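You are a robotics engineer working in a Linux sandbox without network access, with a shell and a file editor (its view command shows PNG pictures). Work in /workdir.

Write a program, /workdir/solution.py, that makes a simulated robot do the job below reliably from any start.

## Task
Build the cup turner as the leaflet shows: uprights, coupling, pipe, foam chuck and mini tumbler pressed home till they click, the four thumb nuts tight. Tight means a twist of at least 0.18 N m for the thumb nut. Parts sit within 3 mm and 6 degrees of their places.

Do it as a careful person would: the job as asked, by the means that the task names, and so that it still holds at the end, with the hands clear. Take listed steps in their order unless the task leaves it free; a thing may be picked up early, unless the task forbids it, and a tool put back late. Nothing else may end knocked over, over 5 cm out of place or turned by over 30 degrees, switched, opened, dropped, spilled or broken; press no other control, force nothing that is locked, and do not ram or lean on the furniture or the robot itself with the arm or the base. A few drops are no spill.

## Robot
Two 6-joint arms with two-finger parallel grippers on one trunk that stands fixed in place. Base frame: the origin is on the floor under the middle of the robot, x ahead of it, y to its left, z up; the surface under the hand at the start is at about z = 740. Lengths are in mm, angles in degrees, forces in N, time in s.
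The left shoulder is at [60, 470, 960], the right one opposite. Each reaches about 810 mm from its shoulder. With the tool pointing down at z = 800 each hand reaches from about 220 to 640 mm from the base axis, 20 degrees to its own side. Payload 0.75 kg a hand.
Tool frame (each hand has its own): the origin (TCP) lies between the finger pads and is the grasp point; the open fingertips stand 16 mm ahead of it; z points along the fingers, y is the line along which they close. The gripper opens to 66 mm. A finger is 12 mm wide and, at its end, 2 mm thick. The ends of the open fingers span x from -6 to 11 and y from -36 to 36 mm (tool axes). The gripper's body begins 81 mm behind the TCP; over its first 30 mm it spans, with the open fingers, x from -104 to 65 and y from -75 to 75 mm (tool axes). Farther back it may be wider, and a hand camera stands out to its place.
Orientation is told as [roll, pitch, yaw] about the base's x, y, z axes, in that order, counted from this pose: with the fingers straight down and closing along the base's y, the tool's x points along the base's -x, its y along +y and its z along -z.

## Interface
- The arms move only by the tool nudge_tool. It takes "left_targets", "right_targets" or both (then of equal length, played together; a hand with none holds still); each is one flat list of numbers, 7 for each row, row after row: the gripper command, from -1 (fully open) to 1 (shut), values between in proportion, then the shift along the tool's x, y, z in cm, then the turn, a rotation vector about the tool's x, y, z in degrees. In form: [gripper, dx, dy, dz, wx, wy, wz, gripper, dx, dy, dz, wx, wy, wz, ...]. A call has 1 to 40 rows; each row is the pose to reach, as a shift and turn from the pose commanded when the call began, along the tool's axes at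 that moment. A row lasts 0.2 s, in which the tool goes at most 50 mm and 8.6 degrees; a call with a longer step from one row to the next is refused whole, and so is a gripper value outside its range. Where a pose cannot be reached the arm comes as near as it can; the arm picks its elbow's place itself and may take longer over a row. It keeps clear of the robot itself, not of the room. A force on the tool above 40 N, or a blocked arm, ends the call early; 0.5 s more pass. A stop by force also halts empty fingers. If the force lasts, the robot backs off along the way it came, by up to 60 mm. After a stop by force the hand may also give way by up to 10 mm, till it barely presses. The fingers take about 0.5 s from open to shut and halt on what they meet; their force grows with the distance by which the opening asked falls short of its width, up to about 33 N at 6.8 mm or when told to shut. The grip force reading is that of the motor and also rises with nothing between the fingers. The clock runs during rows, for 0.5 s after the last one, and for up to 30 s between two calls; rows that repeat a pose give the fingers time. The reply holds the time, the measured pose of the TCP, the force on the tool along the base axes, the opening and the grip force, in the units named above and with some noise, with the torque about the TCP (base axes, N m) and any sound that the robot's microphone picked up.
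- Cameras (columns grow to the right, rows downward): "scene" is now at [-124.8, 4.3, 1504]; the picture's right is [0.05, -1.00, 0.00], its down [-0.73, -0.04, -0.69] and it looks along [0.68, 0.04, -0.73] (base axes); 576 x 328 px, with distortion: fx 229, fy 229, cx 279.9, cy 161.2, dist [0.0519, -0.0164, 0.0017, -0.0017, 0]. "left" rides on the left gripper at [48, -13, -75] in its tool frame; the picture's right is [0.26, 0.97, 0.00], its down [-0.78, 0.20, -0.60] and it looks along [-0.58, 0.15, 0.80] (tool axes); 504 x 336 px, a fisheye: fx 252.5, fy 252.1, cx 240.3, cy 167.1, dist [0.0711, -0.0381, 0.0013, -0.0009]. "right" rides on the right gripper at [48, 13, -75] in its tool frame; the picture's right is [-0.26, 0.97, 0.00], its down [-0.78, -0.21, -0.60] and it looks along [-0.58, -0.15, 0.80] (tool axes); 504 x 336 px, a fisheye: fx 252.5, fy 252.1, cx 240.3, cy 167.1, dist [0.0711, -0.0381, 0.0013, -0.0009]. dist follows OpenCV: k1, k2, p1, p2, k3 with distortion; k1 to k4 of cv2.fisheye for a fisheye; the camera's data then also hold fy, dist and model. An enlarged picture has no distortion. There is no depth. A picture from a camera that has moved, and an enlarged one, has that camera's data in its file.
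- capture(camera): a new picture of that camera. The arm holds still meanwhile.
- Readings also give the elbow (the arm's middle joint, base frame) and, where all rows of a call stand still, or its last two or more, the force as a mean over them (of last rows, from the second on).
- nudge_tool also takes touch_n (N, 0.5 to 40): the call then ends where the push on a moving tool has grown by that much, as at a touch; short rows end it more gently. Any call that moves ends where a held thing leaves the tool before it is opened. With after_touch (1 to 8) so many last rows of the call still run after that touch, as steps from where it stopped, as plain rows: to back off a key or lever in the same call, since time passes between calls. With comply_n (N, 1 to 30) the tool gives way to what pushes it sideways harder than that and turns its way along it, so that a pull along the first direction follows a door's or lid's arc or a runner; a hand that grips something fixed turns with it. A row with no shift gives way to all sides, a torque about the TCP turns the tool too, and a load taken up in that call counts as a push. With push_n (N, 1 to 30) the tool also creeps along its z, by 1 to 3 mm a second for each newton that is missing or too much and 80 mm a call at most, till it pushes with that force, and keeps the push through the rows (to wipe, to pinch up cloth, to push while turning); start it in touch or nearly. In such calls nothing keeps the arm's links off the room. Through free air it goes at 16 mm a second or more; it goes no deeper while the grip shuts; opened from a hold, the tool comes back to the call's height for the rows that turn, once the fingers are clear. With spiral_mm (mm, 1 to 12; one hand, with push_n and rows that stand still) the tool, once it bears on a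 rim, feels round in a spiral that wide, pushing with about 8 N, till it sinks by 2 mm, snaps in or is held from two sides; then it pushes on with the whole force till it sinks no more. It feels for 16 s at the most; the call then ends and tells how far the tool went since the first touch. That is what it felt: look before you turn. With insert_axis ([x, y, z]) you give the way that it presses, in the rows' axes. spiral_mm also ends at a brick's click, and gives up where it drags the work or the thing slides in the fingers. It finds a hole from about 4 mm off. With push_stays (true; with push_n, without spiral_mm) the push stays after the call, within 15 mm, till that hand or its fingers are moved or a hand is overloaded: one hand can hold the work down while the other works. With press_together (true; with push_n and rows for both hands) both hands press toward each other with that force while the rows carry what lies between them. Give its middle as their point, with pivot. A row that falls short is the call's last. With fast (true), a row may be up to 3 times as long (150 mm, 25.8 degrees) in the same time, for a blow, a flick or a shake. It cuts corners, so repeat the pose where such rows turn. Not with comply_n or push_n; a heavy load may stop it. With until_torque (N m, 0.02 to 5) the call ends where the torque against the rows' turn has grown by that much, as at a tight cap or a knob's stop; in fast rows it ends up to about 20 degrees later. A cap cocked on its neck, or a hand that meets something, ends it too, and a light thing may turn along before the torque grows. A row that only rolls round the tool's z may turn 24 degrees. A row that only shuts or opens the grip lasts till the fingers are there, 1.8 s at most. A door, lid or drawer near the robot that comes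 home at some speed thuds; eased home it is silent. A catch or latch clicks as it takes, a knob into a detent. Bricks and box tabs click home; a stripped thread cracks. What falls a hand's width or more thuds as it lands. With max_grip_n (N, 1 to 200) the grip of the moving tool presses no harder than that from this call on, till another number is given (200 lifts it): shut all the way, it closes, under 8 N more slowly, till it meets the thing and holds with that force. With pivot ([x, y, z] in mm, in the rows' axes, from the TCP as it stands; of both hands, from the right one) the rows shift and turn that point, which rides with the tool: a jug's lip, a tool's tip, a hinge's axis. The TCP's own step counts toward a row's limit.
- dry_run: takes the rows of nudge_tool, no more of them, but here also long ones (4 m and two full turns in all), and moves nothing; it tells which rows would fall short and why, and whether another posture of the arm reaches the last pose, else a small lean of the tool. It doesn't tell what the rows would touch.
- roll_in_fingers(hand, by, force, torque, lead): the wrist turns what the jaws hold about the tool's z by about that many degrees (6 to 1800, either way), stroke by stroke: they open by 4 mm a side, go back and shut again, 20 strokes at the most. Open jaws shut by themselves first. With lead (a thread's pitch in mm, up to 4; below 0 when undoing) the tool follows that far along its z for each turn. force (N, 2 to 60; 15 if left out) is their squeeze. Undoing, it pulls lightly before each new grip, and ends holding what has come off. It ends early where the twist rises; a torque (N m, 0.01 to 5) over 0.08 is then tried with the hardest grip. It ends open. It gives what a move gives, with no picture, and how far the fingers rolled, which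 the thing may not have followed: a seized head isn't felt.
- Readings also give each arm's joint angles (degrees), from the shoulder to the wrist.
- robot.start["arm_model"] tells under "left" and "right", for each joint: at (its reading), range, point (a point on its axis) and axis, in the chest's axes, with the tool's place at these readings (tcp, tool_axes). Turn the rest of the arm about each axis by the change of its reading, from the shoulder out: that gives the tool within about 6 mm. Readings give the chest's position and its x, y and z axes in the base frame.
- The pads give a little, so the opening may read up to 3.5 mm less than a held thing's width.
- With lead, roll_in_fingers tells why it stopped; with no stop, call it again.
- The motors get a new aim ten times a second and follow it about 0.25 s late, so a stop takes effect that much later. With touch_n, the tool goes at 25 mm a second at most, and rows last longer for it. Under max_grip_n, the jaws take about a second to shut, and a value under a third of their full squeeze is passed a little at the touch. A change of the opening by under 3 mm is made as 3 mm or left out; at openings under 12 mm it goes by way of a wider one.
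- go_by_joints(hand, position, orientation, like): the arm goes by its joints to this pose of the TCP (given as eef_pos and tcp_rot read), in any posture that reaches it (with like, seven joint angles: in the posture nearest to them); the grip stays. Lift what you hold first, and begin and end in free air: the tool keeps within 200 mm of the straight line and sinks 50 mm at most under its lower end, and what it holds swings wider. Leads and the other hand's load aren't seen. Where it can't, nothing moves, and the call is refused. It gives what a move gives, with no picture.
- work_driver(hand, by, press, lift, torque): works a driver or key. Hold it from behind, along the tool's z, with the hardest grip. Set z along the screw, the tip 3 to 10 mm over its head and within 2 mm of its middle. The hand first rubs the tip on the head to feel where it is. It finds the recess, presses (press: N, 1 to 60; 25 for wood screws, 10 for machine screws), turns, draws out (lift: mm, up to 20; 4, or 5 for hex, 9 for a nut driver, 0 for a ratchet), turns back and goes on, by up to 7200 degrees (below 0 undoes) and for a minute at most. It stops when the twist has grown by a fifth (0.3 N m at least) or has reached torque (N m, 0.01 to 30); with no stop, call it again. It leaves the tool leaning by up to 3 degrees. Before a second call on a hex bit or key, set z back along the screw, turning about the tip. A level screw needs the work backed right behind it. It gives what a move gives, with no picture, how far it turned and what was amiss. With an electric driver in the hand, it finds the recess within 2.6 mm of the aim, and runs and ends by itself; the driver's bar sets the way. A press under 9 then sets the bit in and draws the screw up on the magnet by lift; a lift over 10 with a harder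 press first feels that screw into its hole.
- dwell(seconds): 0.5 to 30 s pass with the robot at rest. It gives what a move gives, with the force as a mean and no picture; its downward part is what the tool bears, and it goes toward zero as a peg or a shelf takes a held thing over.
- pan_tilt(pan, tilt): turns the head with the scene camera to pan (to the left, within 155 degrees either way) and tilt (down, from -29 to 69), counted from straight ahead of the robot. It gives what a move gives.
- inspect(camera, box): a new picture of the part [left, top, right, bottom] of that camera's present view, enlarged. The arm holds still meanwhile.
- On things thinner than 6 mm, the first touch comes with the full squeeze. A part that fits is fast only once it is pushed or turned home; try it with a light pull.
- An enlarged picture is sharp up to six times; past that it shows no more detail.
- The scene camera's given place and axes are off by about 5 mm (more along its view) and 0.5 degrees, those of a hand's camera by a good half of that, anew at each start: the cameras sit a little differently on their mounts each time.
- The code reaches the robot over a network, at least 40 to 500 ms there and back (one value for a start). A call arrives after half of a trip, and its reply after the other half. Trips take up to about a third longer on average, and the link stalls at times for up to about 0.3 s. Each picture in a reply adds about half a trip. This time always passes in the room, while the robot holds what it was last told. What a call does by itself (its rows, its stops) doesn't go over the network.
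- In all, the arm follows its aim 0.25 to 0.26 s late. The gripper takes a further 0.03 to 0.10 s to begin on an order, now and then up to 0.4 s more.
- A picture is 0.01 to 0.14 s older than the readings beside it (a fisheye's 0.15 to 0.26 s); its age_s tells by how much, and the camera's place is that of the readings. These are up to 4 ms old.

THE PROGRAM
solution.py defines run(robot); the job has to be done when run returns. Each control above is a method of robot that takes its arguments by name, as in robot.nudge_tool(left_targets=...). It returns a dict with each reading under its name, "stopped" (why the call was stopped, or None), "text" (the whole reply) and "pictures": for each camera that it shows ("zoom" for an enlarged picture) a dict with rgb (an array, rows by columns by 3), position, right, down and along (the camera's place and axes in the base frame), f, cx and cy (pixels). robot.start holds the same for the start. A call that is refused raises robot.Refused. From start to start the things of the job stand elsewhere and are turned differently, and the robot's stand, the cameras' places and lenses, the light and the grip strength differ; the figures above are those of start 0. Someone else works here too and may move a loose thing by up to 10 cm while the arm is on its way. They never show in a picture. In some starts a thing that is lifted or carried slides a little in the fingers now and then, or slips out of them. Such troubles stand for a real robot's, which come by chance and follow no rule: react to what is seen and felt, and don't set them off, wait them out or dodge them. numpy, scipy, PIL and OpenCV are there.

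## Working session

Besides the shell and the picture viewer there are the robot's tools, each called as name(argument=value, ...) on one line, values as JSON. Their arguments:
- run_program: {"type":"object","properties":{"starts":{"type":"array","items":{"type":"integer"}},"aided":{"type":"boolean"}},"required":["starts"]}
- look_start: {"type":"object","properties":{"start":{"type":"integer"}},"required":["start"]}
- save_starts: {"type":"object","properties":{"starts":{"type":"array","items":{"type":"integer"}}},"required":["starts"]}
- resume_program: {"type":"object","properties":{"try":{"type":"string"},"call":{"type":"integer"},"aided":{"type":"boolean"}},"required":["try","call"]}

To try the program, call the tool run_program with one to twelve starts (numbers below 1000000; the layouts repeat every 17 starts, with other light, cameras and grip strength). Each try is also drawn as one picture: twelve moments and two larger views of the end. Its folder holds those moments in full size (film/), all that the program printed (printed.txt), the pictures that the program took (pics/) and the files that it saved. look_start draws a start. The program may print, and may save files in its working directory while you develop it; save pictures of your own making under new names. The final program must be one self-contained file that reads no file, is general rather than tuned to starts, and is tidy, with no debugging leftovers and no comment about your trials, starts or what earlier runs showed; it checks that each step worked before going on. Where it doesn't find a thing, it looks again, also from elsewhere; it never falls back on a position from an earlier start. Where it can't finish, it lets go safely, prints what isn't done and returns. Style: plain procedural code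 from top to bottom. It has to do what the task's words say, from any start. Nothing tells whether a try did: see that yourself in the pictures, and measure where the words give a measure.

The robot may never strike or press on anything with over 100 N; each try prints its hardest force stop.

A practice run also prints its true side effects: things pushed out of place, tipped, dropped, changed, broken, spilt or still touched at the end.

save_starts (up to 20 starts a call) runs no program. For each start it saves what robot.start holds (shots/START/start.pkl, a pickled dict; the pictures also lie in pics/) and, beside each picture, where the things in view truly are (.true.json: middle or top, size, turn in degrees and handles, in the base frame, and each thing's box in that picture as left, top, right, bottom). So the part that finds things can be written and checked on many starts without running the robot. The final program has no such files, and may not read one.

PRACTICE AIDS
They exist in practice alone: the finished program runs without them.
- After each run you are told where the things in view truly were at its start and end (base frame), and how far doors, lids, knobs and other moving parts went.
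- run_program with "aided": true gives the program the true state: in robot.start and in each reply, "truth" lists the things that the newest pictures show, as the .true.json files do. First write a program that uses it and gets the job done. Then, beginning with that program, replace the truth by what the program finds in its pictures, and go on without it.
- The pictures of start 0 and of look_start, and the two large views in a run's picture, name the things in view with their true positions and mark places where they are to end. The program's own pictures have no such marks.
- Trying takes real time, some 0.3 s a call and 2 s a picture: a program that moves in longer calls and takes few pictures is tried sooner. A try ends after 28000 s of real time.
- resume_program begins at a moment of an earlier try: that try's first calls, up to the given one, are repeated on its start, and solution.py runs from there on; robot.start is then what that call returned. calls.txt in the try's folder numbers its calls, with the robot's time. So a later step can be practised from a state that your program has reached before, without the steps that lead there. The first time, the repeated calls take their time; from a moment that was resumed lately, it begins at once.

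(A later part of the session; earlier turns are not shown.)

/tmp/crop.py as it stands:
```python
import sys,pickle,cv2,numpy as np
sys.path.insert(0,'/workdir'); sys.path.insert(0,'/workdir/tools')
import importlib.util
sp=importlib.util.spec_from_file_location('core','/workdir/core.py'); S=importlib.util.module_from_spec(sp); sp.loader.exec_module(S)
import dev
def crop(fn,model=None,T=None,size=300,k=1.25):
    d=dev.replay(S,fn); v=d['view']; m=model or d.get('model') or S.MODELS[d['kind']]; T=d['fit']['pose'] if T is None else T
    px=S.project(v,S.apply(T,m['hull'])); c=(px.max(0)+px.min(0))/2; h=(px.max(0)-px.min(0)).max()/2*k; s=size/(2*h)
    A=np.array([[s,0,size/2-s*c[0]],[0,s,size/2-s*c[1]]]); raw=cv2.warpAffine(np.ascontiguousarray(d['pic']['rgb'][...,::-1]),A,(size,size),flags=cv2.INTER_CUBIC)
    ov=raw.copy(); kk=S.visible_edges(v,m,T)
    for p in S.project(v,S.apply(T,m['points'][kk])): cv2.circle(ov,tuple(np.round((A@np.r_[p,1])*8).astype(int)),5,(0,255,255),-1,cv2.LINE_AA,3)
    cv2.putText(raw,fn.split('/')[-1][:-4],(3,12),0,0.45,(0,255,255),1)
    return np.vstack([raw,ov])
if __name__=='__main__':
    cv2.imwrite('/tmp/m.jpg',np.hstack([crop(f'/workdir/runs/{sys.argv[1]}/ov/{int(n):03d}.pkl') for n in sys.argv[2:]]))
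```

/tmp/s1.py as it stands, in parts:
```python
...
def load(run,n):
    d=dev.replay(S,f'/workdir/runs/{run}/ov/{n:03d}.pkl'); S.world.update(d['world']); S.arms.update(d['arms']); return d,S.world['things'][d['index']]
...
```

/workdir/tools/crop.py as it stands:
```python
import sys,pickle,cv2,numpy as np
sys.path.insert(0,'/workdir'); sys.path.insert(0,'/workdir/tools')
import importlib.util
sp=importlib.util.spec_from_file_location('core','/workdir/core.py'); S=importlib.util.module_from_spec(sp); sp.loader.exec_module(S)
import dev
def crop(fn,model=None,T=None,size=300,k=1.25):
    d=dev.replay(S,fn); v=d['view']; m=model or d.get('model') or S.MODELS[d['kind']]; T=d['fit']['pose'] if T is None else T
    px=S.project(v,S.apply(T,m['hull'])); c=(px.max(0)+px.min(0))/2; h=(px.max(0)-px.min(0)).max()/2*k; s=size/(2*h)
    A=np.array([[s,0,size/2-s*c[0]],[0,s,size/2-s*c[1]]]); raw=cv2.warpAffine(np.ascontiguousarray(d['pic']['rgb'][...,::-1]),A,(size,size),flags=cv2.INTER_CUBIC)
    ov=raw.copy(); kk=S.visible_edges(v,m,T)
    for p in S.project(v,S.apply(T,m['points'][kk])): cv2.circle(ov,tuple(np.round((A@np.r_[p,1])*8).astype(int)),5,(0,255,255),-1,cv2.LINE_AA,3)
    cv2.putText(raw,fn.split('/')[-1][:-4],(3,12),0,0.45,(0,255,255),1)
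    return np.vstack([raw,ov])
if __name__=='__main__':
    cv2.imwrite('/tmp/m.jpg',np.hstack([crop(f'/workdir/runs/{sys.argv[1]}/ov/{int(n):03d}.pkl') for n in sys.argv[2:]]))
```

```bash
cd /workdir; grep -l "held thing left" runs/*/log.txt runs/*/printed.txt 2>/dev/null; for s in 19 38; do echo == $s; grep -A22 "=== SEAT 18" runs/035_start$s/log.txt | cut -c1-220 ; done; grep -n "foam" runs/0[23]*/log.txt | grep -v search | grep "PLAN" | cut -c1-150 | head -30
```

```text
runs/034_start19/log.txt
runs/035_start22/log.txt
runs/035_start24/log.txt
runs/035_start38/log.txt
runs/035_start22/printed.txt
runs/035_start24/printed.txt
runs/035_start38/printed.txt
== 19
[915 2018s] === SEAT 18 foam chuck
[915 2018s] station [303.5  44.6 740.2] base [303.5  44.6 740.2] -95
[915 2018s] PLAN foam chuck right w 44 firm here tcp [ 483.2 -178.4  784.4] z [-0.0, 0.0, -1.0] x [-0.0, -1.0, -0.0] 0.7s
[917 2026s]   #371 foam chuck right sc 0.02 su 0 [ 0.1 -0.1  0.  -0.1  0.   0.1] 0.2s
[917 2026s]   #372 search foam chuck right sc 0.01 su -12 ov 0.00 [ 483.3 -181.5  775.4] up [-1.0, -0.0, -0.0] 0.6s
[917 2026s] PRINT Setback: the foam chuck is not where it was.
[921 2034s]   #373 left tray scene sc 0.89 su 2 [-0.5  0.7 -0.2 -0.1  0.1  0.1] 0.2s
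[922 2034s]   #374 right tray scene sc 0.05 su 0 [-0.1 -1.8  0.   0.  -0.  -1. ] 0.3s
[922 2034s]   #375 search right tray scene sc 0.48 su 1 ov 0.27 [ 454.  -153.9  753.9] up [-0.0, 0.0, 1.0] 1.4s
[926 2034s]   #376 search foam chuck scene sc 0.37 su 3 ov 0.14 [ 513.  -121.9  776.3] up [0.99, 0.01, 0.16] 0.9s
[929 2044s]   #377 search foam chuck right sc 0.50 su 0 ov 0.32 [ 478.2 -112.3  788.1] up [1.0, -0.0, 0.07] 0.8s
[930 2049s] station [303.5  44.6 740.2] base [303.5  44.6 740.2] -95
[932 2056s]   #378 tumbler right sc 0.11 su 4 [ 5.9 -1.1 -0.1  0.3  0.6 -0.6] 0.4s
[932 2056s]   #379 search tumbler right sc 0.23 su 1 ov 0.02 [ 516.8 -152.8  793.4] up [1.0, -0.0, 0.09] 1.2s
[932 2056s] PRINT Setback: the tumbler is not where it was.
[936 2066s]   #380 left tray scene sc 0.88 su 2 [-0.5  0.7 -0.2 -0.1  0.1  0.1] 0.2s
[937 2066s]   #381 right tray scene sc 0.45 su 0 [ 0.2  0.  -0.   0.  -0.   0. ] 0.3s
[941 2066s]   #382 search tumbler scene sc 0.53 su 1 ov 0.47 [ 439.8 -239.9  789.3] up [1.0, 0.0, -0.01] 1.2s
[941 2066s] station [303.5  44.6 740.2] base [303.5  44.6 740.2] -95
[941 2066s] PLAN foam chuck right w 44 firm here tcp [ 473.9 -112.7  796.6] z [0.18, 0.2, -0.96] x [0.88, -0.46, 0.07] 0.8s
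[943 2078s]   #383 foam chuck right sc 0.16 su 6 [-9.  -0.3  3.3  1.1 -0.9  0.1] 0.3s
[943 2078s]   #384 search foam chuck right sc 0.16 su 6 ov 0.34 [ 469.2 -112.7  791.4] up [1.0, -0.03, 0.07] 1.0s
[943 2078s] PRINT Setback: the foam chuck is not where it was.
== 38
[1676 3101s] === SEAT 18 foam chuck
[1676 3101s] station [347.4  26.3 739.5] base [347.4  26.3 739.5] -92
[1676 3101s] PLAN foam chuck right w 44 firm here tcp [ 556.5 -300.1  783.8] z [0.0, 0.0, -1.0] x [-0.17, -0.99, -0.0] 0.6s
[1678 3107s]   #484 foam chuck right sc 0.71 su 6 [-2.5  1.8  2.6 -0.2 -0.  -0.1] 0.2s
[1680 3111s]   settle 2 [ 0.6 -1.1 -0.1  0.  -0.  -0. ]
[1682 3114s]   settle 1 [-0.7 -0.3  0.4 -0.3  0.2 -0.1]
[1683 3115s]   >> nudge_tool stopped in row 2 (right hand): the held thing left the tool; the commanded pose is now the measured one ['stopped in row 2 (right hand): the held thing left the tool; the commanded pose is no
[1683 3115s] PRINT Setback: the move was stopped: stopped in row 2 (right hand): the held thing left the tool; the commanded pose is now the measured one.
[1684 3116s]   >> nudge_tool stopped in row 2 (right hand): the held thing left the tool; the commanded pose is now the measured one ['stopped in row 2 (right hand): the held thing left the tool; the commanded pose is no
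[1687 3123s] station [347.4  26.3 739.5] base [347.4  26.3 739.5] -92
[1687 3123s] PLAN foam chuck right w 44 firm here tcp [ 554.  -298.3  786.4] z [0.0, -0.0, -1.0] x [-0.17, -0.99, -0.0] 0.5s
[1688 3127s]   >> nudge_tool None ['heard: thud']
[1689 3127s]   #485 foam chuck right sc 0.11 su 0 [ 0.3  0.1  0.1  0.1 -0.  -0.2] 0.2s
[1689 3127s]   #486 search foam chuck right sc 0.05 su -12 ov -0.00 [ 553.8 -301.1  777.4] up [-1.0, 0.0, -0.0] 0.5s
[1689 3127s] PRINT Setback: the foam chuck is not where it was.
[1693 3134s]   #487 left tray scene sc 0.92 su 4 [-0.8  0.4 -0.3 -0.1  0.1  0.1] 0.2s
[1694 3134s]   #488 right tray scene sc 0.80 su 2 [-1.9 -1.4 -0.2  0.1  0.1  0. ] 0.2s
[1698 3134s]   #489 search foam chuck scene sc 0.10 su 0 ov 0.00 [310.6 502.6 761.4] up [1.0, -0.01, -0.04] 0.6s
[1699 3134s]   #490 search foam chuck scene sc 0.10 su 1 ov 0.00 [697.  494.7 761.6] up [1.0, 0.0, -0.08] 0.6s
[1700 3134s]   #491 search foam chuck scene sc 0.09 su 0 ov 0.00 [607.9 449.4 761.7] up [1.0, 0.01, 0.03] 0.8s
[1701 3134s]   #492 search foam chuck scene sc 0.03 su 1 ov 0.00 [523.  581.7 762.4] up [0.99, -0.0, -0.1] 0.6s
[1702 3134s]   #493 search foam chuck scene sc 0.09 su 0 ov 0.00 [454.7 453.3 761.4] up [1.0, -0.0, -0.03] 0.5s
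[1703 3134s]   #494 search foam chuck scene sc 0.08 su 0 ov 0.00 [470.8 453.3 761.7] up [1.0, -0.01, 0.0] 0.5s
runs/030_start0/log.txt:2:[649 0s] PLAN foam chuck right w 44 firm here tcp [ 499.5 -194.1  783.4] z [0.0, 0.0, -1.0] x [-0.08, -1.0, -0.0] 0.5s
runs/031_start0/log.txt:2:[649 0s] PLAN foam chuck right w 44 firm here tcp [ 499.5 -194.1  783.4] z [0.0, 0.0, -1.0] x [-0.08, -1.0, -0.0] 0.6s
runs/031_start0/log.txt:6:[659 1469s] PLAN foam chuck right w 44 firm seat tcp [329.4  15.3 850. ] z [-0.0, 0.01, -1.0] x [0.01, -1.0, -0.01] 0.6s
runs/035_start19/log.txt:843:[915 2018s] PLAN foam chuck right w 44 firm here tcp [ 483.2 -178.4  784.4] z [-0.0, 0.0, -1.0] x [-0.0, -1.0, -0.0] 0.7s
runs/035_start19/log.txt:860:[941 2066s] PLAN foam chuck right w 44 firm here tcp [ 473.9 -112.7  796.6] z [0.18, 0.2, -0.96] x [0.88, -0.46, 0.07] 0.
runs/035_start19/log.txt:868:[952 2088s] PLAN foam chuck right w 44 firm here tcp [ 506.2 -123.2  791.9] z [0.1, 0.14, -0.99] x [-0.52, -0.84, -0.17] 
runs/035_start19/log.txt:876:[963 2106s] PLAN foam chuck right w 44 firm here tcp [ 506.9 -122.6  792. ] z [0.07, 0.16, -0.98] x [-0.53, -0.83, -0.17]
runs/035_start24/log.txt:970:[1054 2335s] PLAN foam chuck right w 44 firm here tcp [ 585.6 -380.1  783.6] z [0.0, -0.0, -1.0] x [0.1, -1.0, 0.0] 0.8s
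runs/035_start24/log.txt:977:[1065 2363s] PLAN foam chuck right w 44 firm here tcp [ 583.9 -380.9  785.6] z [0.0, -0.0, -1.0] x [0.13, -0.99, 0.0] 0.8
runs/035_start38/log.txt:1232:[1676 3101s] PLAN foam chuck right w 44 firm here tcp [ 556.5 -300.1  783.8] z [0.0, 0.0, -1.0] x [-0.17, -0.99, -0.0] 0
runs/035_start38/log.txt:1240:[1687 3123s] PLAN foam chuck right w 44 firm here tcp [ 554.  -298.3  786.4] z [0.0, -0.0, -1.0] x [-0.17, -0.99, -0.0] 
runs/035_start38/log.txt:1277:[1741 3204s] PLAN foam chuck right w 44 firm here tcp [ 329.8 -155.2  770.4] z [0.26, 0.04, -0.97] x [-0.03, -1.0, -0.05
runs/035_start38/log.txt:1313:[1795 3283s] PLAN foam chuck right w 44  here tcp [ 316.9 -163.6  773. ] z [-0.17, 0.26, -0.95] x [0.98, -0.0, -0.18] 8.
```

```bash
cd /workdir; ls runs | tail -40; sed -n '1058,1068p' runs/035_start24/calls.txt | cut -c1-400
```

```text
010_start6
010_start9
011_start0
011_start7
012_start0
012_start13
012_start14
012_start7
013_start0
014_start0
015_start0
016_start0
017_start0
018_start0
019_start0
020_start0
021_start0
022_start0
023_start0
024_start0
025_start0
026_start0
027_start0
028_start0
029_start0
030_start0
031_start0
032_start0
033_start19
033_start22
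033_start24
033_start30
034_start19
034_start22
034_start24
034_start30
035_start19
035_start22
035_start24
035_start38
1058 2349.6 s nudge_tool
1059 2351.1 s nudge_tool
1060 2352.5 s nudge_tool
1061 2354.5 s nudge_tool
1062 2355.7 s nudge_tool
1063 2357.0 s nudge_tool
1064 2359.1 s nudge_tool
1065 2363.1 s nudge_tool
1066 2368.2 s nudge_tool
1067 2368.5 s inspect
1068 2371.2 s nudge_tool
```

```bash
cd /workdir; cat runs/030_start0/log.txt | cut -c1-250 | head -20; echo; cat runs/031_start0/log.txt | cut -c1-250 | head -40; grep -n -B6 -A6 "held thing left" runs/034_start19/log.txt | cut -c1-220; sed -n '1277,1290p' runs/035_start38/log.txt | cut -c1-220; sed -n '860,880p' runs/035_start19/log.txt | cut -c1-220
```

```text
[649 0s] ===== 18 foam chuck
[649 0s] PLAN foam chuck right w 44 firm here tcp [ 499.5 -194.1  783.4] z [0.0, 0.0, -1.0] x [-0.08, -1.0, -0.0] 0.5s
[652 277s]   #1 foam chuck right sc 0.70 su 5 [-1.3  0.5  2.4 -0.5 -0.2 -0.1] 0.1s
[654 282s]   settle 2 [ 1.1 -1.  -0.1  0.1  0.2 -0.1]
[658 289s]   settle 3 [-0.2 -0.3  0.2  0.2  0.1 -0.1]
[659 291s]   shut tcp [ 498.4 -194.   786.3] F [-0.5  0.3 -0.1] M [0.04, -0.03, -0.02] w 24.8 g 31.9
[661 295s] Traceback (most recent call last):
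  File "solution.py", line 7, in run
    seat=SEATS[k]; log('=====',k,seat['kind']); S.fit_part(spare(seat['kind']),seat); dev.save(S,k)
                                                ~~~~~~~~~~^^^^^^^^^^^^^^^^^^^^^^^^^^
  File "/workdir/runs/030_start0/core_used.py", line 1757, in fit_part
    hand, tool = bring(thing, {"pose": shift(-seat["short"] * seat_way(seat)) @ seat_pose(seat), "way out": way_out, "hands": HANDS})
                 ~~~~~^^^^^^^^^^^^^^^^^^^^^^^^^^^^^^^^^^^^^^^^^^^^^^^^^^^^^^^^^^^^^^^^^^^^^^^^^^^^^^^^^^^^^^^^^^^^^^^^^^^^^^^^^^^^^^^
  File "/workdir/runs/030_start0/core_used.py", line 1516, in bring
    take(hand, thing, grip, tool)
    ~~~~^^^^^^^^^^^^^^^^^^^^^^^^^
  File "/workdir/runs/030_start0/core_used.py", line 1478, in take
    raise Setback(f"the fingers missed the {thing['kind']}")
core.Setback: the fingers missed the foam chuck


[649 0s] ===== 18 foam chuck
[649 0s] PLAN foam chuck right w 44 firm here tcp [ 499.5 -194.1  783.4] z [0.0, 0.0, -1.0] x [-0.08, -1.0, -0.0] 0.6s
[652 1455s]   #1 foam chuck right sc 0.67 su 2 [-1.7  0.4  1.6 -0.5  0.2 -0.1] 0.1s
[653 1458s]   settle 1 [-0.3 -0.5 -2.5 -0.2  0.1 -0. ]
[657 1465s]   settle 3 [-0.2 -0.1  0.6  0.1 -0.4  0.3]
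[659 1469s] PLAN foam chuck right w 44 firm seat tcp [329.4  15.3 850. ] z [-0.0, 0.01, -1.0] x [0.01, -1.0, -0.01] 0.6s
[664 1482s]   hold_down tcp [330.7 221.9 893.8] F [ 1.5 -0.6 25. ] M [0.11, 0.33, 0.05] w 2.3 g 0.3
[665 1482s]   #2 base+ right sc 0.64 su 1 [ 1.   1.8 -0.3  0.1  0.1 -0.1] 0.3s
[665 1482s]   #3 foam chuck right sc 0.55 su 1 [ 0.2 -0.3  0.7  0.  -0.1 -0.2] 0.1s
[665 1482s]   #4 foam chuck right sc 0.68 su 1 [-0.3 -0.6  1.7  0.2 -0.1 -0.2] 0.2s
[667 1487s]   settle 2 [-0.6  1.1  0.   0.1  0.3  0.2]
[668 1487s]   #5 base+ right sc 0.61 su 0 [ 0.2 -0.  -0.3  0.1  0.1  0. ] 0.4s
[668 1487s]   #6 foam chuck right sc 0.63 su 0 [-0. -0.  0.  0.  0.  0.] 0.1s
[669 1490s]   push n2 f0 miss [ 0.7 -1.5 -0.4 -0.3  0.   0.2] tcp [331.2 -14.6 848. ] F [ -4.1 -10.    2.4] help [330.6 222.  893.8] [-0.4  1.2 18.9]
[670 1492s]   push n2 f0 miss [ 1.  -4.2 -0.8 -0.8  0.3 -0.1] tcp [331.4 -13.7 847.8] F [ -4.9 -11.5   5. ] help [330.7 222.1 893.8] [-0.3 -0.2 20. ]
[671 1495s]   push n13 f4 miss [-2.2  3.1  1.4  0.6 -0.   0. ] tcp [328.2  -9.8 849.5] F [ 6.2  7.1 -3. ] help [330.8 221.7 893.8] [-0.2  4.1 27.1]
[672 1497s]   push n2 f4 miss [-1.6  2.7  1.3  0.4 -0.2  0.2] tcp [328.7  -4.5 849.4] F [-2.8 -7.9  1.1] help [330.7 221.7 893.8] [ 0.7  3.1 25. ]
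[673 1499s]   push n3 f4 miss [-0.4  0.1  0.7 -0.  -0.2  0.1] tcp [329.9   5.6 849. ] F [ -4.  -10.3   1.5] help [330.8 221.8 893.8] [ 1.   3.3 26.9]
[674 1501s]   push n3 f4 miss [ 0.9 -2.8  0.6 -0.6  0.2 -0.1] tcp [331.1  12.9 849.1] F [ -6.5 -17.1   3.2] help [330.8 222.  893.7] [ 0.7  4.  25.2]
[675 1502s]   >> nudge_tool None ['heard: snap']
[675 1502s]   push n3 f4 miss [ 1.1 -8.5  0.1 -1.5  0.6  0. ] tcp [331.4  14.5 848.9] F [ -9.  -28.6   5.5] help [330.9 222.2 893.7] [ 0.6  5.4 26. ]
[675 1502s]   work_in left 5.1 tcp [331.4  14.5 848.9] F [ -9.  -28.6   5.5] M [-0.01, 0.0, 0.15] w 43.9 g 33.2
[679 1508s]   #7 base+ right sc 0.60 su 1 [ 0.7  0.3  0.4  0.1  0.4 -0. ] 0.4s
[679 1508s]   #8 foam chuck right sc 0.65 su 6 [ 0.3 -5.7  0.7 -0.1 -0.1  0.2] 0.1s
[679 1508s]   check_seat False [-0.6  0.2  5.7 -0.2 -0.1  0. ]
[680 1511s] SAVED 18 real 634 cpu 6 {'real_nudge_tool': 178, 'n_nudge_tool': 27, 'real_inspect': 12, 'n_inspect': 4}
[680 1511s] ===== 19 tumbler
[680 1511s] PLAN tumbler right w 52 firm here tcp [ 487.7 -329.8  787.4] z [0.0, 0.0, -1.0] x [-0.09, -1.0, -0.0] 1.1s
[683 1519s]   #9 tumbler right sc 0.50 su 3 [-2.9  1.   1.3 -0.7 -0.1  0.1] 0.2s
[685 1524s]   settle 2 [ 1.   0.1 -1.5  0.2 -0.2 -0.2]
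[688 1529s]   settle 2 [ 0.1 -0.7 -0.9 -0.1  0.1  0.2]
[689 1531s]   shut tcp [ 485.  -329.6  788.2] F [ 0.7  0.3 -0.3] M [-0.04, 0.03, -0.01] w 53.1 g 33.0
[690 1533s] PLAN tumbler right w 52 firm seat tcp [328.4  17.  849.1] z [0.25, 0.0, -0.97] x [0.0, -1.0, -0.0] 1.4s
[695 1548s]   hold_down tcp [333.4 225.4 893.7] F [ 0.6  0.6 19.4] M [-0.12, 0.11, 0.09] w 2.0 g 0.1
[696 1548s]   #10 base+ right sc 0.45 su 0 [-0.4 -0.2 -0.6 -0.1 -0.1 -0.1] 0.3s
[697 1548s]   #11 base+ scene sc 0.50 su 1 [-0.9 -1.  -0.2  0.1  0.1  0.1] 0.3s
[697 1548s]   #13 tumbler right+scene sc 0.48 su 5 [-0.   2.6 -0.7 -0.2  0.1 -0.1] 0.3s
[697 1548s]   #15 tumbler right+scene sc 0.46 su 2 [-0.5  2.6  0.5 -0.5  0.1  0.3] 0.4s
[702 1559s]   settle 4 [-0.9  0.6  0.7 -0.2 -0.1  0.1]
[703 1559s]   #16 base+ right sc 0.47 su 0 [ 0.2 -0.1 -0.2 -0.1  0.2  0. ] 0.4s
94-[49 111s]   #65 base+ left sc 0.73 su 1 [ 0.8 -0.6  0.9  0.1 -0.3  0.2] 0.3s
95-[51 115s]   settle 2 [-0.5  0.3 -0.8  0.3  0.1  0. ]
96-[57 124s]   settle 5 [-0.7  1.1 -0.3 -0.1  0.   0. ]
97-[58 125s]   shut tcp [437.7 115.5 768.1] F [ 0.3 -0.3 -0.1] M [0.15, 0.13, -0.02] w 34.2 g 32.6
98-[59 130s]   >> nudge_tool stopped in row 18 (left hand): the force on the tool passed its limit at 40 N (the readings are from after the stop); the commanded pose is now the measured one ['stopped in row 18 (left hand
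99-[59 130s] PRINT Setback: the move was stopped: stopped in row 18 (left hand): the force on the tool passed its limit at 40 N (the readings are from after the stop); the commanded pose is now the measured one.
100:[62 134s]   >> nudge_tool stopped in row 4 (left hand): the held thing left the tool; the commanded pose is now the measured one ['stopped in row 4 (left hand): the held thing left the tool; the commanded pose is now
101-[64 139s] station [312.   40.  740.4] base [333.8  54.8 738. ] -58
102-[66 144s]   #66 base+ left sc 0.08 su 3 [ 3.5  4.2  0.3 -0.   0.   0.3] 0.4s
103-[66 144s]   #67 base+ left sc 0.11 su 3 [7.6 8.2 0.1 0.  0.  6.8] 0.4s
104-[66 144s] PRINT Setback: the base is not where it was.
105-[70 151s]   #68 left tray scene sc 0.82 su 0 [-0.7  1.  -0.1  0.   0.   0.1] 0.3s
106-[71 151s]   #69 right tray scene sc 0.82 su 1 [-0.1  0.3  0.2 -0.1  0.  -0. ] 0.3s
[1741 3204s] PLAN foam chuck right w 44 firm here tcp [ 329.8 -155.2  770.4] z [0.26, 0.04, -0.97] x [-0.03, -1.0, -0.05] 0.7s
[1743 3208s]   #518 foam chuck right sc 0.07 su 4 [ 5.6  4.6  3.2 -0.2 -0.3 -0. ] 0.3s
[1743 3208s]   #519 search foam chuck right sc 0.20 su 0 ov 0.00 [ 313.6 -167.8  762.6] up [1.0, 0.0, 0.02] 0.5s
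[1743 3208s] PRINT Setback: the foam chuck is not where it was.
[1747 3215s]   #520 left tray scene sc 0.92 su 4 [-0.8  0.3 -0.3 -0.1  0.1  0. ] 0.2s
[1748 3215s]   #521 right tray scene sc 0.80 su 2 [-1.9 -1.6 -0.1  0.   0.1 -0. ] 0.2s
[1752 3215s]   #522 search foam chuck scene sc 0.10 su 0 ov 0.00 [310.5 508.7 761.6] up [1.0, -0.01, -0.02] 0.4s
[1753 3215s]   #523 search foam chuck scene sc 0.04 su 0 ov 0.00 [689.2 499.1 761.4] up [1.0, -0.0, -0.05] 0.6s
[1754 3215s]   #524 search foam chuck scene sc 0.08 su 0 ov 0.00 [609.2 450.6 761.9] up [1.0, 0.01, -0.03] 0.6s
[1755 3215s]   #525 search foam chuck scene sc 0.08 su 0 ov 0.00 [458.  453.3 761.5] up [1.0, -0.0, -0.01] 0.5s
[1756 3215s]   #526 search foam chuck scene sc 0.09 su 0 ov 0.00 [464.9 453.3 761.5] up [1.0, -0.0, -0.02] 0.7s
[1757 3215s]   #527 search foam chuck scene sc 0.02 su 0 ov 0.00 [575.5 589.3 761.9] up [1.0, -0.0, -0.01] 0.6s
[1760 3226s]   #528 search foam chuck right sc 0.27 su 1 ov 0.00 [431.1  27.7 783.1] up [0.99, 0.0, 0.15] 0.7s
[1761 3226s]   #529 search foam chuck right sc 0.25 su 1 ov 0.00 [ 398.2 -204.2  761.4] up [0.99, 0.0, -0.11] 0.7s
[941 2066s] PLAN foam chuck right w 44 firm here tcp [ 473.9 -112.7  796.6] z [0.18, 0.2, -0.96] x [0.88, -0.46, 0.07] 0.8s
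[943 2078s]   #383 foam chuck right sc 0.16 su 6 [-9.  -0.3  3.3  1.1 -0.9  0.1] 0.3s
[943 2078s]   #384 search foam chuck right sc 0.16 su 6 ov 0.34 [ 469.2 -112.7  791.4] up [1.0, -0.03, 0.07] 1.0s
[943 2078s] PRINT Setback: the foam chuck is not where it was.
[947 2088s]   #385 left tray scene sc 0.89 su 2 [-0.5  0.7 -0.2 -0.1  0.1  0.1] 0.3s
[948 2088s]   #386 right tray scene sc 0.42 su 0 [ 0.2 -0.  -0.   0.  -0.   0. ] 0.4s
[952 2088s]   #387 search foam chuck scene sc 0.46 su 1 ov 0.80 [ 505.5 -124.5  782.6] up [1.0, -0.01, 0.09] 0.6s
[952 2088s] station [303.5  44.6 740.2] base [303.5  44.6 740.2] -95
[952 2088s] PLAN foam chuck right w 44 firm here tcp [ 506.2 -123.2  791.9] z [0.1, 0.14, -0.99] x [-0.52, -0.84, -0.17] 0.8s
[954 2098s]   #388 foam chuck right sc 0.07 su 3 [ 5.2 -4.5 -2.3 -0.4 -0.1  0.9] 0.3s
[954 2098s]   #389 search foam chuck right sc 0.09 su 0 ov 0.18 [ 492.5 -116.5  783. ] up [1.0, -0.01, 0.01] 0.9s
[954 2098s] PRINT Setback: the foam chuck is not where it was.
[958 2106s]   #390 left tray scene sc 0.88 su 2 [-0.5  0.7 -0.2 -0.1  0.1  0.1] 0.3s
[959 2106s]   #391 right tray scene sc 0.42 su 0 [ 0.2  0.  -0.   0.  -0.   0.1] 0.3s
[963 2106s]   #392 search foam chuck scene sc 0.46 su 1 ov 0.80 [ 506.  -123.7  782.6] up [1.0, 0.02, 0.09] 0.9s
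[963 2106s] station [303.5  44.6 740.2] base [303.5  44.6 740.2] -95
[963 2106s] PLAN foam chuck right w 44 firm here tcp [ 506.9 -122.6  792. ] z [0.07, 0.16, -0.98] x [-0.53, -0.83, -0.17] 0.5s
[965 2116s]   #393 foam chuck right sc 0.02 su 0 [ 0.7 -0.1 -0.3 -0.1 -0.1  0.1] 0.3s
[965 2116s]   #394 search foam chuck right sc 0.06 su 0 ov 0.12 [ 500.4 -107.6  787.6] up [1.0, 0.0, -0.01] 1.0s
[965 2116s] PRINT Setback: the foam chuck is not where it was.
[965 2116s] PRINT FAILED seat 18 foam chuck it failed 5 times
```

```bash
cd /workdir; ls shots | head -40; ls shots/0; python3 - <<'E'
import json,glob
for s in range(17):
    seen={}
    for f in glob.glob(f'shots/{s}/**/*.true.json',recursive=True):
        d=json.load(open(f)); d=d['things'] if isinstance(d,dict) and 'things' in d else d
        for t in d:
            seen[(t['name'],tuple(round(c) for c in t['centre']))]=t
    print(s,[(k[1],t.get('tilt'),t.get('yaw')) for k,t in seen.items() if 'nut' in k[0]], [(k[0],k[1],t.get('yaw')) for k,t in seen.items() if 'tray' in k[0]])
E
grep -h "work_in left" -B12 runs/035_start*/log.txt | grep -A12 "PLAN thumb nut.*seat" | grep "work_in left" | cut -c1-160; grep -h "work_in left" runs/035_start*/log.txt | grep "w 2[678]" | cut -c1-160
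```

```text
0
1
10
11
12
13
14
15
16
2
3
4
5
6
7
8
9
pics
start.pkl
0 [((340, -174, 762), 0, 85.0), ((306, -130, 749), 11, 86.0), ((330, -282, 762), 0, 85.0)] []
1 [((309, -161, 757), 0, 130.0), ((307, -220, 757), 0, -91.0), ((322, -290, 762), 0, 93.0)] []
2 [((327, -169, 762), 0, 90.0), ((335, -234, 759), 27, -80.0), ((327, -277, 762), 0, 90.0)] []
3 [((328, -232, 762), 0, 89.0), ((327, -286, 762), 0, 89.0), ((342, -374, 757), 0, -37.0)] []
4 [((402, -265, 762), 0, 80.0), ((393, -318, 762), 0, 80.0), ((384, -371, 762), 0, 80.0)] []
5 [((411, -100, 757), 0, -148.0), ((432, -163, 762), 0, 86.0), ((455, -316, 749), 11, -82.0)] []
6 [((373, -182, 757), 0, 52.0), ((353, -243, 758), 6, -169.0), ((361, -346, 757), 0, -19.0)] []
7 [((402, -237, 757), 0, -40.0), ((442, -321, 759), 22, -162.0), ((398, -372, 757), 0, 3.0), ((396, -474, 749), 11, -177.0)] []
8 [((343, -192, 749), 11, 31.0), ((361, -247, 757), 0, 134.0), ((392, -302, 759), 26, -89.0)] []
9 [((317, -182, 751), 46, -63.0), ((313, -269, 753), 64, 61.0), ((303, -352, 754), 90, -15.0)] []
10 [((285, -179, 754), 90, -41.0), ((361, -290, 757), 0, 71.0), ((291, -370, 749), 11, -85.0)] []
11 [((465, -85, 757), 0, -114.0), ((448, -171, 762), 0, 75.0), ((410, -212, 757), 0, -85.0)] []
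12 [((390, -176, 749), 10, -105.0), ((345, -250, 754), 90, -110.0), ((327, -418, 749), 12, 70.0)] []
13 [((473, -58, 748), 180, 154.0), ((410, -157, 748), 180, 0.0), ((481, -236, 762), 0, 90.0), ((460, -286, 757), 0, 151.0)] []
14 [((363, -287, 749), 11, -59.0), ((392, -385, 762), 0, 88.0), ((372, -443, 758), 11, -134.0)] []
15 [((355, -176, 762), 0, 91.0), ((360, -132, 750), 25, -104.0), ((365, -328, 759), 27, 162.0)] []
16 [((347, -225, 749), 10, -71.0), ((387, -284, 757), 0, 117.0), ((377, -377, 762), 0, 90.0)] []
[360 721s]   work_in left -2.9 tcp [359.9 167.3 901.1] F [ 0.4 -0.1 -0.9] M [0.03, 0.05, 0.02] w 25.9 g 33.6
[384 766s]   work_in left -3.2 tcp [359.3 167.  900.1] F [ 2.5 -1.9 -0.3] M [-0.03, 0.22, -0.03] w 25.9 g 33.1
[432 867s]   work_in left 3.2 tcp [277.9 169.7 907.6] F [-1.4  2.  -0.6] M [-0.09, -0.1, 0.0] w 25.9 g 32.9
[468 980s]   work_in left -3.3 tcp [279.1 167.7 899.6] F [-1.   2.3  0.3] M [-0.15, 0.03, 0.0] w 25.9 g 33.0
[491 1028s]   work_in left -3.6 tcp [280.9 169.7 900.1] F [-0.4 -0.3 -0.1] M [-0.06, -0.13, -0.05] w 25.9 g 33.3
[510 1065s]   work_in left -3.5 tcp [280.4 170.5 899.2] F [-0.9  1.  -0.9] M [-0.19, -0.22, 0.03] w 25.9 g 33.1
[692 1417s]   work_in left 3.9 tcp [349.   48.5 890.6] F [ 2.  -3.2  1.4] M [0.19, 0.17, -0.05] w 25.9 g 33.5
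[729 1520s]   work_in left -3.5 tcp [350.9  46.9 886.7] F [-1.2  2.3  0.1] M [-0.09, -0.08, 0.0] w 25.9 g 32.6
[430 906s]   work_in left 2.2 tcp [468.7 137.7 904.4] F [ 4.7 -4.6  3.4] M [0.1, 0.12, 0.01] w 25.9 g 32.7
[466 1008s]   work_in left -3.5 tcp [471.2 140.  898.9] F [ 3.1 -3.4  1.2] M [0.26, 0.11, 0.01] w 25.9 g 33.1
[486 1049s]   work_in left -3.4 tcp [470.1 139.8 899.8] F [-0.7  0.5  0.3] M [-0.03, 0.0, 0.02] w 25.9 g 33.7
[505 1087s]   work_in left -3.3 tcp [471.  139.8 898.9] F [-0.7  0.3  0.1] M [-0.13, -0.03, 0.07] w 25.9 g 33.1
[562 1215s]   work_in left 3.2 tcp [388.  147.6 905.2] F [-0.4 -0.3  0.8] M [-0.26, -0.18, 0.0] w 25.9 g 33.4
[601 1337s]   work_in left -2.3 tcp [389.8 148.1 899.4] F [-1.2  0.9  0.7] M [-0.17, 0.01, -0.02] w 25.9 g 33.2
[623 1380s]   work_in left -3.2 tcp [389.6 148.8 900. ] F [-1.2  0.2 -0.6] M [-0.19, -0.14, 0.04] w 25.9 g 32.5
[643 1420s]   work_in left -3.2 tcp [390.1 149.6 898.5] F [-1.4  1.7 -0.5] M [-0.12, -0.02, 0.0] w 25.9 g 32.8
[663 1460s]   work_in left -3.5 tcp [390.  150.5 899.7] F [ 0.1 -1.5  0.3] M [0.28, -0.12, 0.03] w 25.9 g 32.1
[994 2155s]   work_in left 2.1 tcp [ 480.7 -180.1  890.6] F [-0.5  0.5 -0.9] M [-0.08, 0.04, 0.0] w 25.9 g 33.1
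[1033 2264s]   work_in left 2.2 tcp [ 404.  -183.1  891. ] F [ 0.7 -0.1 -1.8] M [0.19, -0.06, 0.01] w 25.9 g 32.9
[599 1055s]   work_in left 2.6 tcp [394.5 156.2 907.4] F [ 1.2 -1.  -0.7] M [-0.24, -0.16, -0.01] w 25.8 g 33.1
[635 1160s]   work_in left -2.9 tcp [397.2 155.3 899. ] F [ 0.6 -1.   0.8] M [-0.08, 0.01, -0.02] w 25.8 g 33.2
[656 1200s]   work_in left -2.5 tcp [397.2 155.3 899.3] F [-0.1 -0.2  0.2] M [-0.01, -0.16, 0.03] w 25.8 g 32.3
[677 1239s]   work_in left -5.2 tcp [396.9 155.6 900.1] F [ 0.6 -0.1  0.6] M [0.25, -0.24, 0.02] w 26.1 g 33.2
[727 1344s]   work_in left 3.7 tcp [314.8 158.4 907.2] F [ 0.7 -0.8  0.8] M [0.13, 0.15, -0.05] w 25.8 g 32.8
[768 1465s]   work_in left -3.5 tcp [315.4 157.3 898.8] F [ 1.5 -1.3  0.1] M [-0.07, 0.03, 0.08] w 25.8 g 33.0
[787 1502s]   work_in left -4.1 tcp [315.2 157.6 899.5] F [ 0.7 -1.1  0.1] M [0.14, -0.13, 0.05] w 25.8 g 33.0
[807 1540s]   work_in left -3.6 tcp [315.6 157.8 898.9] F [-1.2  1.  -0.2] M [-0.17, -0.01, 0.03] w 25.8 g 32.8
[1478 2659s]   work_in left 3.4 tcp [387.3  37.1 891.9] F [-0.9  0.9 -3.4] M [0.03, -0.14, 0.03] w 26.1 g 32.6
[1517 2766s]   work_in left -2.0 tcp [387.2  35.2 887.1] F [-2.3  3.3 -1.2] M [-0.3, -0.22, -0.02] w 25.8 g 33.0
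[1537 2806s]   work_in left -2.7 tcp [387.4  34.6 885.5] F [-4.5  2.1  0.3] M [-0.11, -0.16, 0.11] w 25.8 g 32.2
[1558 2846s]   work_in left -2.8 tcp [387.   35.3 886.4] F [-2.4  3.  -0.6] M [-0.14, -0.38, 0.06] w 26.1 g 32.9
[856 1784s]   work_in left 6.5 tcp [266.4  53.4 899.6] F [ 0.2 -0.7  0.6] M [-0.17, 0.02, -0.02] w 27.4 g 33.0
[677 1239s]   work_in left -5.2 tcp [396.9 155.6 900.1] F [ 0.6 -0.1  0.6] M [0.25, -0.24, 0.02] w 26.1 g 33.2
[1478 2659s]   work_in left 3.4 tcp [387.3  37.1 891.9] F [-0.9  0.9 -3.4] M [0.03, -0.14, 0.03] w 26.1 g 32.6
[1558 2846s]   work_in left -2.8 tcp [387.   35.3 886.4] F [-2.4  3.  -0.6] M [-0.14, -0.38, 0.06] w 26.1 g 32.9
[1647 2992s]   work_in left 2.3 tcp [308.4  36.5 893.6] F [2.1 3.3 0.1] M [-0.07, 0.05, 0.01] w 26.1 g 33.4
```

```bash
cd /workdir; grep -n "thumb nut" runs/035_start19/log.txt | grep "#\|PLAN" | cut -c1-200 | tail -50; PYTHONPATH=/tmp python3 /tmp/crop.py 035_start19 318 323 329 331 337 339
```

```text
727:[748 1564s]   #317 thumb nut right sc 0.14 su 7 [-1.6  6.  -4.4 -2.2  2.7 -0.5] 0.5s
728:[748 1564s]   #318 search thumb nut right sc 0.18 su 0 ov 0.39 [ 331.8 -239.3  761. ] up [-0.05, 0.02, 1.0] 2.2s
732:[757 1574s]   #321 search thumb nut scene sc 0.40 su 0 ov 0.62 [ 335.1 -240.4  762.7] up [0.06, 1.0, -0.08] 1.7s
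734:[757 1574s] PLAN thumb nut right w 31  here tcp [ 326.  -232.8  773.1] z [0.59, -0.48, -0.65] x [-0.55, 0.35, -0.76] 3.6s
735:[759 1588s]   #322 thumb nut right sc 0.12 su 4 [ 0.6  4.  -5.7 -0.7  0.8 -0.2] 0.6s
736:[759 1588s]   #323 search thumb nut right sc 0.17 su 0 ov 0.38 [ 331.1 -238.9  761.2] up [-0.05, 0.02, 1.0] 1.8s
740:[768 1597s]   #326 search thumb nut scene sc 0.40 su 0 ov 0.62 [ 335.1 -240.4  762.7] up [0.06, 1.0, -0.08] 1.4s
741:[771 1605s]   #327 search thumb nut right sc 0.55 su 0 ov 0.66 [ 331.2 -237.8  759.1] up [-0.03, 0.04, 1.0] 2.3s
743:[772 1612s] PLAN thumb nut right w 27 firm here tcp [ 331.8 -238.3  774.1] z [-0.04, 0.03, -1.0] x [-0.97, -0.23, 0.03] 0.7s
744:[774 1616s]   #328 thumb nut right sc 0.27 su 1 [-0.   0.5 -1.6 -0.6  0.6  0.8] 0.5s
745:[774 1616s]   #329 search thumb nut right sc 0.31 su 2 ov 0.60 [ 332.2 -237.8  759. ] up [0.19, 0.06, 0.98] 2.0s
746:[774 1616s] PLAN thumb nut right w 27 firm here tcp [ 329.5 -239.   773.7] z [0.19, 0.08, -0.98] x [-0.98, -0.07, -0.19] 0.6s
747:[776 1622s]   #330 thumb nut right sc 0.17 su 0 [-0.4 -0.1  0.2  0.2  0.2  0.3] 0.5s
748:[776 1622s]   #331 search thumb nut right sc 0.17 su -12 ov 0.51 [ 331.8 -237.9  759.2] up [0.19, 0.07, 0.98] 2.1s
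752:[785 1630s]   #334 search thumb nut scene sc 0.40 su 0 ov 0.62 [ 335.2 -240.4  762.6] up [0.06, 1.0, -0.07] 1.4s
753:[788 1639s]   #335 search thumb nut right sc 0.52 su 0 ov 0.70 [ 331.5 -237.8  759.1] up [-0.01, 0.02, 1.0] 2.5s
755:[789 1645s] PLAN thumb nut right w 27 firm here tcp [ 331.8 -238.2  774.1] z [-0.02, 0.02, -1.0] x [-0.97, -0.23, 0.01] 0.7s
756:[791 1649s]   #336 thumb nut right sc 0.25 su 1 [-0.1  0.6 -2.1 -0.2 -1.   0.6] 0.5s
757:[791 1649s]   #337 search thumb nut right sc 0.31 su 2 ov 0.60 [ 332.6 -237.9  758.5] up [0.19, 0.02, 0.98] 2.0s
758:[791 1649s] PLAN thumb nut right w 27 firm here tcp [ 329.8 -238.5  773.3] z [0.19, 0.04, -0.98] x [-0.98, -0.07, -0.19] 0.7s
759:[793 1655s]   #338 thumb nut right sc 0.16 su 0 [ 0.5  0.1 -0.1  0.5 -0.3 -0.1] 0.5s
760:[793 1655s]   #339 search thumb nut right sc 0.23 su 2 ov 0.53 [ 333.6 -238.2  757.1] up [-0.07, 0.22, 0.97] 2.1s
764:[802 1664s]   #342 search thumb nut scene sc 0.39 su 0 ov 0.62 [ 335.2 -240.4  762.6] up [0.06, 1.0, -0.08] 1.5s
765:[805 1672s]   #343 search thumb nut right sc 0.52 su 0 ov 0.68 [ 331.5 -237.9  758.9] up [-0.02, 0.03, 1.0] 2.4s
766:[809 1682s]   #344 search thumb nut left sc 0.26 su 1 ov 0.04 [318.6  48.3 770. ] up [0.03, 0.83, 0.55] 1.6s
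767:[810 1682s]   #345 search thumb nut left sc 0.23 su 2 ov -0.01 [300.2 157.5 771.1] up [-0.17, 0.71, 0.69] 1.4s
768:[811 1682s]   #346 search thumb nut left sc 0.28 su 0 ov 0.03 [327.2 157.8 768.4] up [0.01, 0.83, 0.56] 1.1s
769:[815 1695s]   #347 search thumb nut right sc 0.36 su 2 ov 0.64 [ 331.1 -241.   760.6] up [-0.26, 0.84, 0.48] 2.1s
770:[819 1705s]   #348 search thumb nut left sc 0.00 su 0 ov 0.01 [601.6 254.8 754.2] up [0.0, 1.0, 0.0] 0.6s
771:[820 1705s]   #349 search thumb nut left sc 0.00 su 0 ov 0.01 [679.7 352.5 751.7] up [0.0, 0.81, 0.59] 0.7s
772:[821 1705s]   #350 search thumb nut left sc 0.26 su 1 ov 0.04 [243.6 357.2 754. ] up [0.01, 0.8, 0.59] 1.2s
773:[822 1705s]   #351 search thumb nut left sc 0.18 su 0 ov 0.00 [528.7 441.5 776.7] up [-0.02, 1.0, -0.03] 2.0s
774:[823 1705s]   #352 search thumb nut left sc 0.14 su 0 ov -0.01 [333.4 269.6 757.9] up [-0.01, 0.83, 0.56] 1.3s
775:[824 1705s]   #353 search thumb nut left sc 0.13 su 0 ov -0.00 [224.3 446.6 751.8] up [-0.01, 0.8, 0.6] 1.3s
776:[828 1722s]   #354 search thumb nut right sc 0.02 su 0 ov 0.01 [ 355.2 -243.6  760.2] up [0.04, 0.81, 0.59] 0.4s
777:[829 1722s]   #355 search thumb nut right sc 0.00 su 0 ov 0.03 [ 556.6 -326.3  778.2] up [0.0, 0.81, 0.59] 1.1s
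778:[830 1722s]   #356 search thumb nut right sc 0.00 su 0 ov 0.03 [ 590.8 -284.6  763.2] up [0.0, 1.0, 0.0] 0.9s
780:[831 1729s] PLAN thumb nut right w 27 firm here tcp [ 331.8 -238.2  773.9] z [-0.02, 0.02, -1.0] x [-0.97, -0.22, 0.02] 0.6s
781:[833 1733s]   #357 thumb nut right sc 0.26 su 1 [-0.1  0.7 -2.  -0.4 -0.9  0.6] 0.5s
782:[833 1733s]   #358 search thumb nut right sc 0.29 su 3 ov 0.57 [ 331.4 -237.8  757.1] up [0.02, 0.06, 1.0] 1.7s
786:[839 1751s] PLAN thumb nut right w 27 firm seat tcp [263.6  54.7 893.8] z [0.0, 0.0, -1.0] x [-0.9, -0.43, -0.0] 0.7s
788:[841 1756s]   #360 thumb nut right sc 0.14 su 1 [-0.3 -0.  -0.5 -0.5  1.  -0.1] 0.3s
789:[841 1756s]   #361 thumb nut right sc 0.17 su 1 [ 1.8  0.6 -4.   1.4 -2.6 -0.2] 0.4s
790:[841 1756s]   #362 thumb nut right sc 0.23 su 3 [  5.4   2.6  -7.7  10.  -21.1   0.4] 0.4s
793:[846 1764s]   #364 thumb nut right sc 0.17 su 1 [-0.4 -0.1 -0.6 -0.4  0.7 -0.1] 0.3s
794:[846 1764s]   #365 thumb nut right sc 0.26 su 3 [ 2.3  1.3 -5.5  4.2 -8.9 -0. ] 0.3s
795:[846 1764s]   #366 thumb nut right sc 0.29 su 3 [  5.4   2.7  -7.7  10.  -21.5   0.2] 0.4s
798:[848 1768s]   #368 thumb nut right sc 0.18 su 1 [-0.5 -0.1 -0.5 -0.5  0.8 -0.2] 0.3s
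799:[848 1768s]   #369 thumb nut right sc 0.18 su 0 [-0.4 -0.  -0.6 -0.7  1.  -0.3] 0.4s
800:[848 1768s]   #370 thumb nut right sc 0.26 su 2 [  4.7   2.4  -8.4   6.7 -14.8  -0.2] 0.5sTraceback (most recent call last):
  File "/tmp/crop.py", line 1, in <module>
    import sys,pickle,cv2,numpy as np
ModuleNotFoundError: No module named 'cv2'
```

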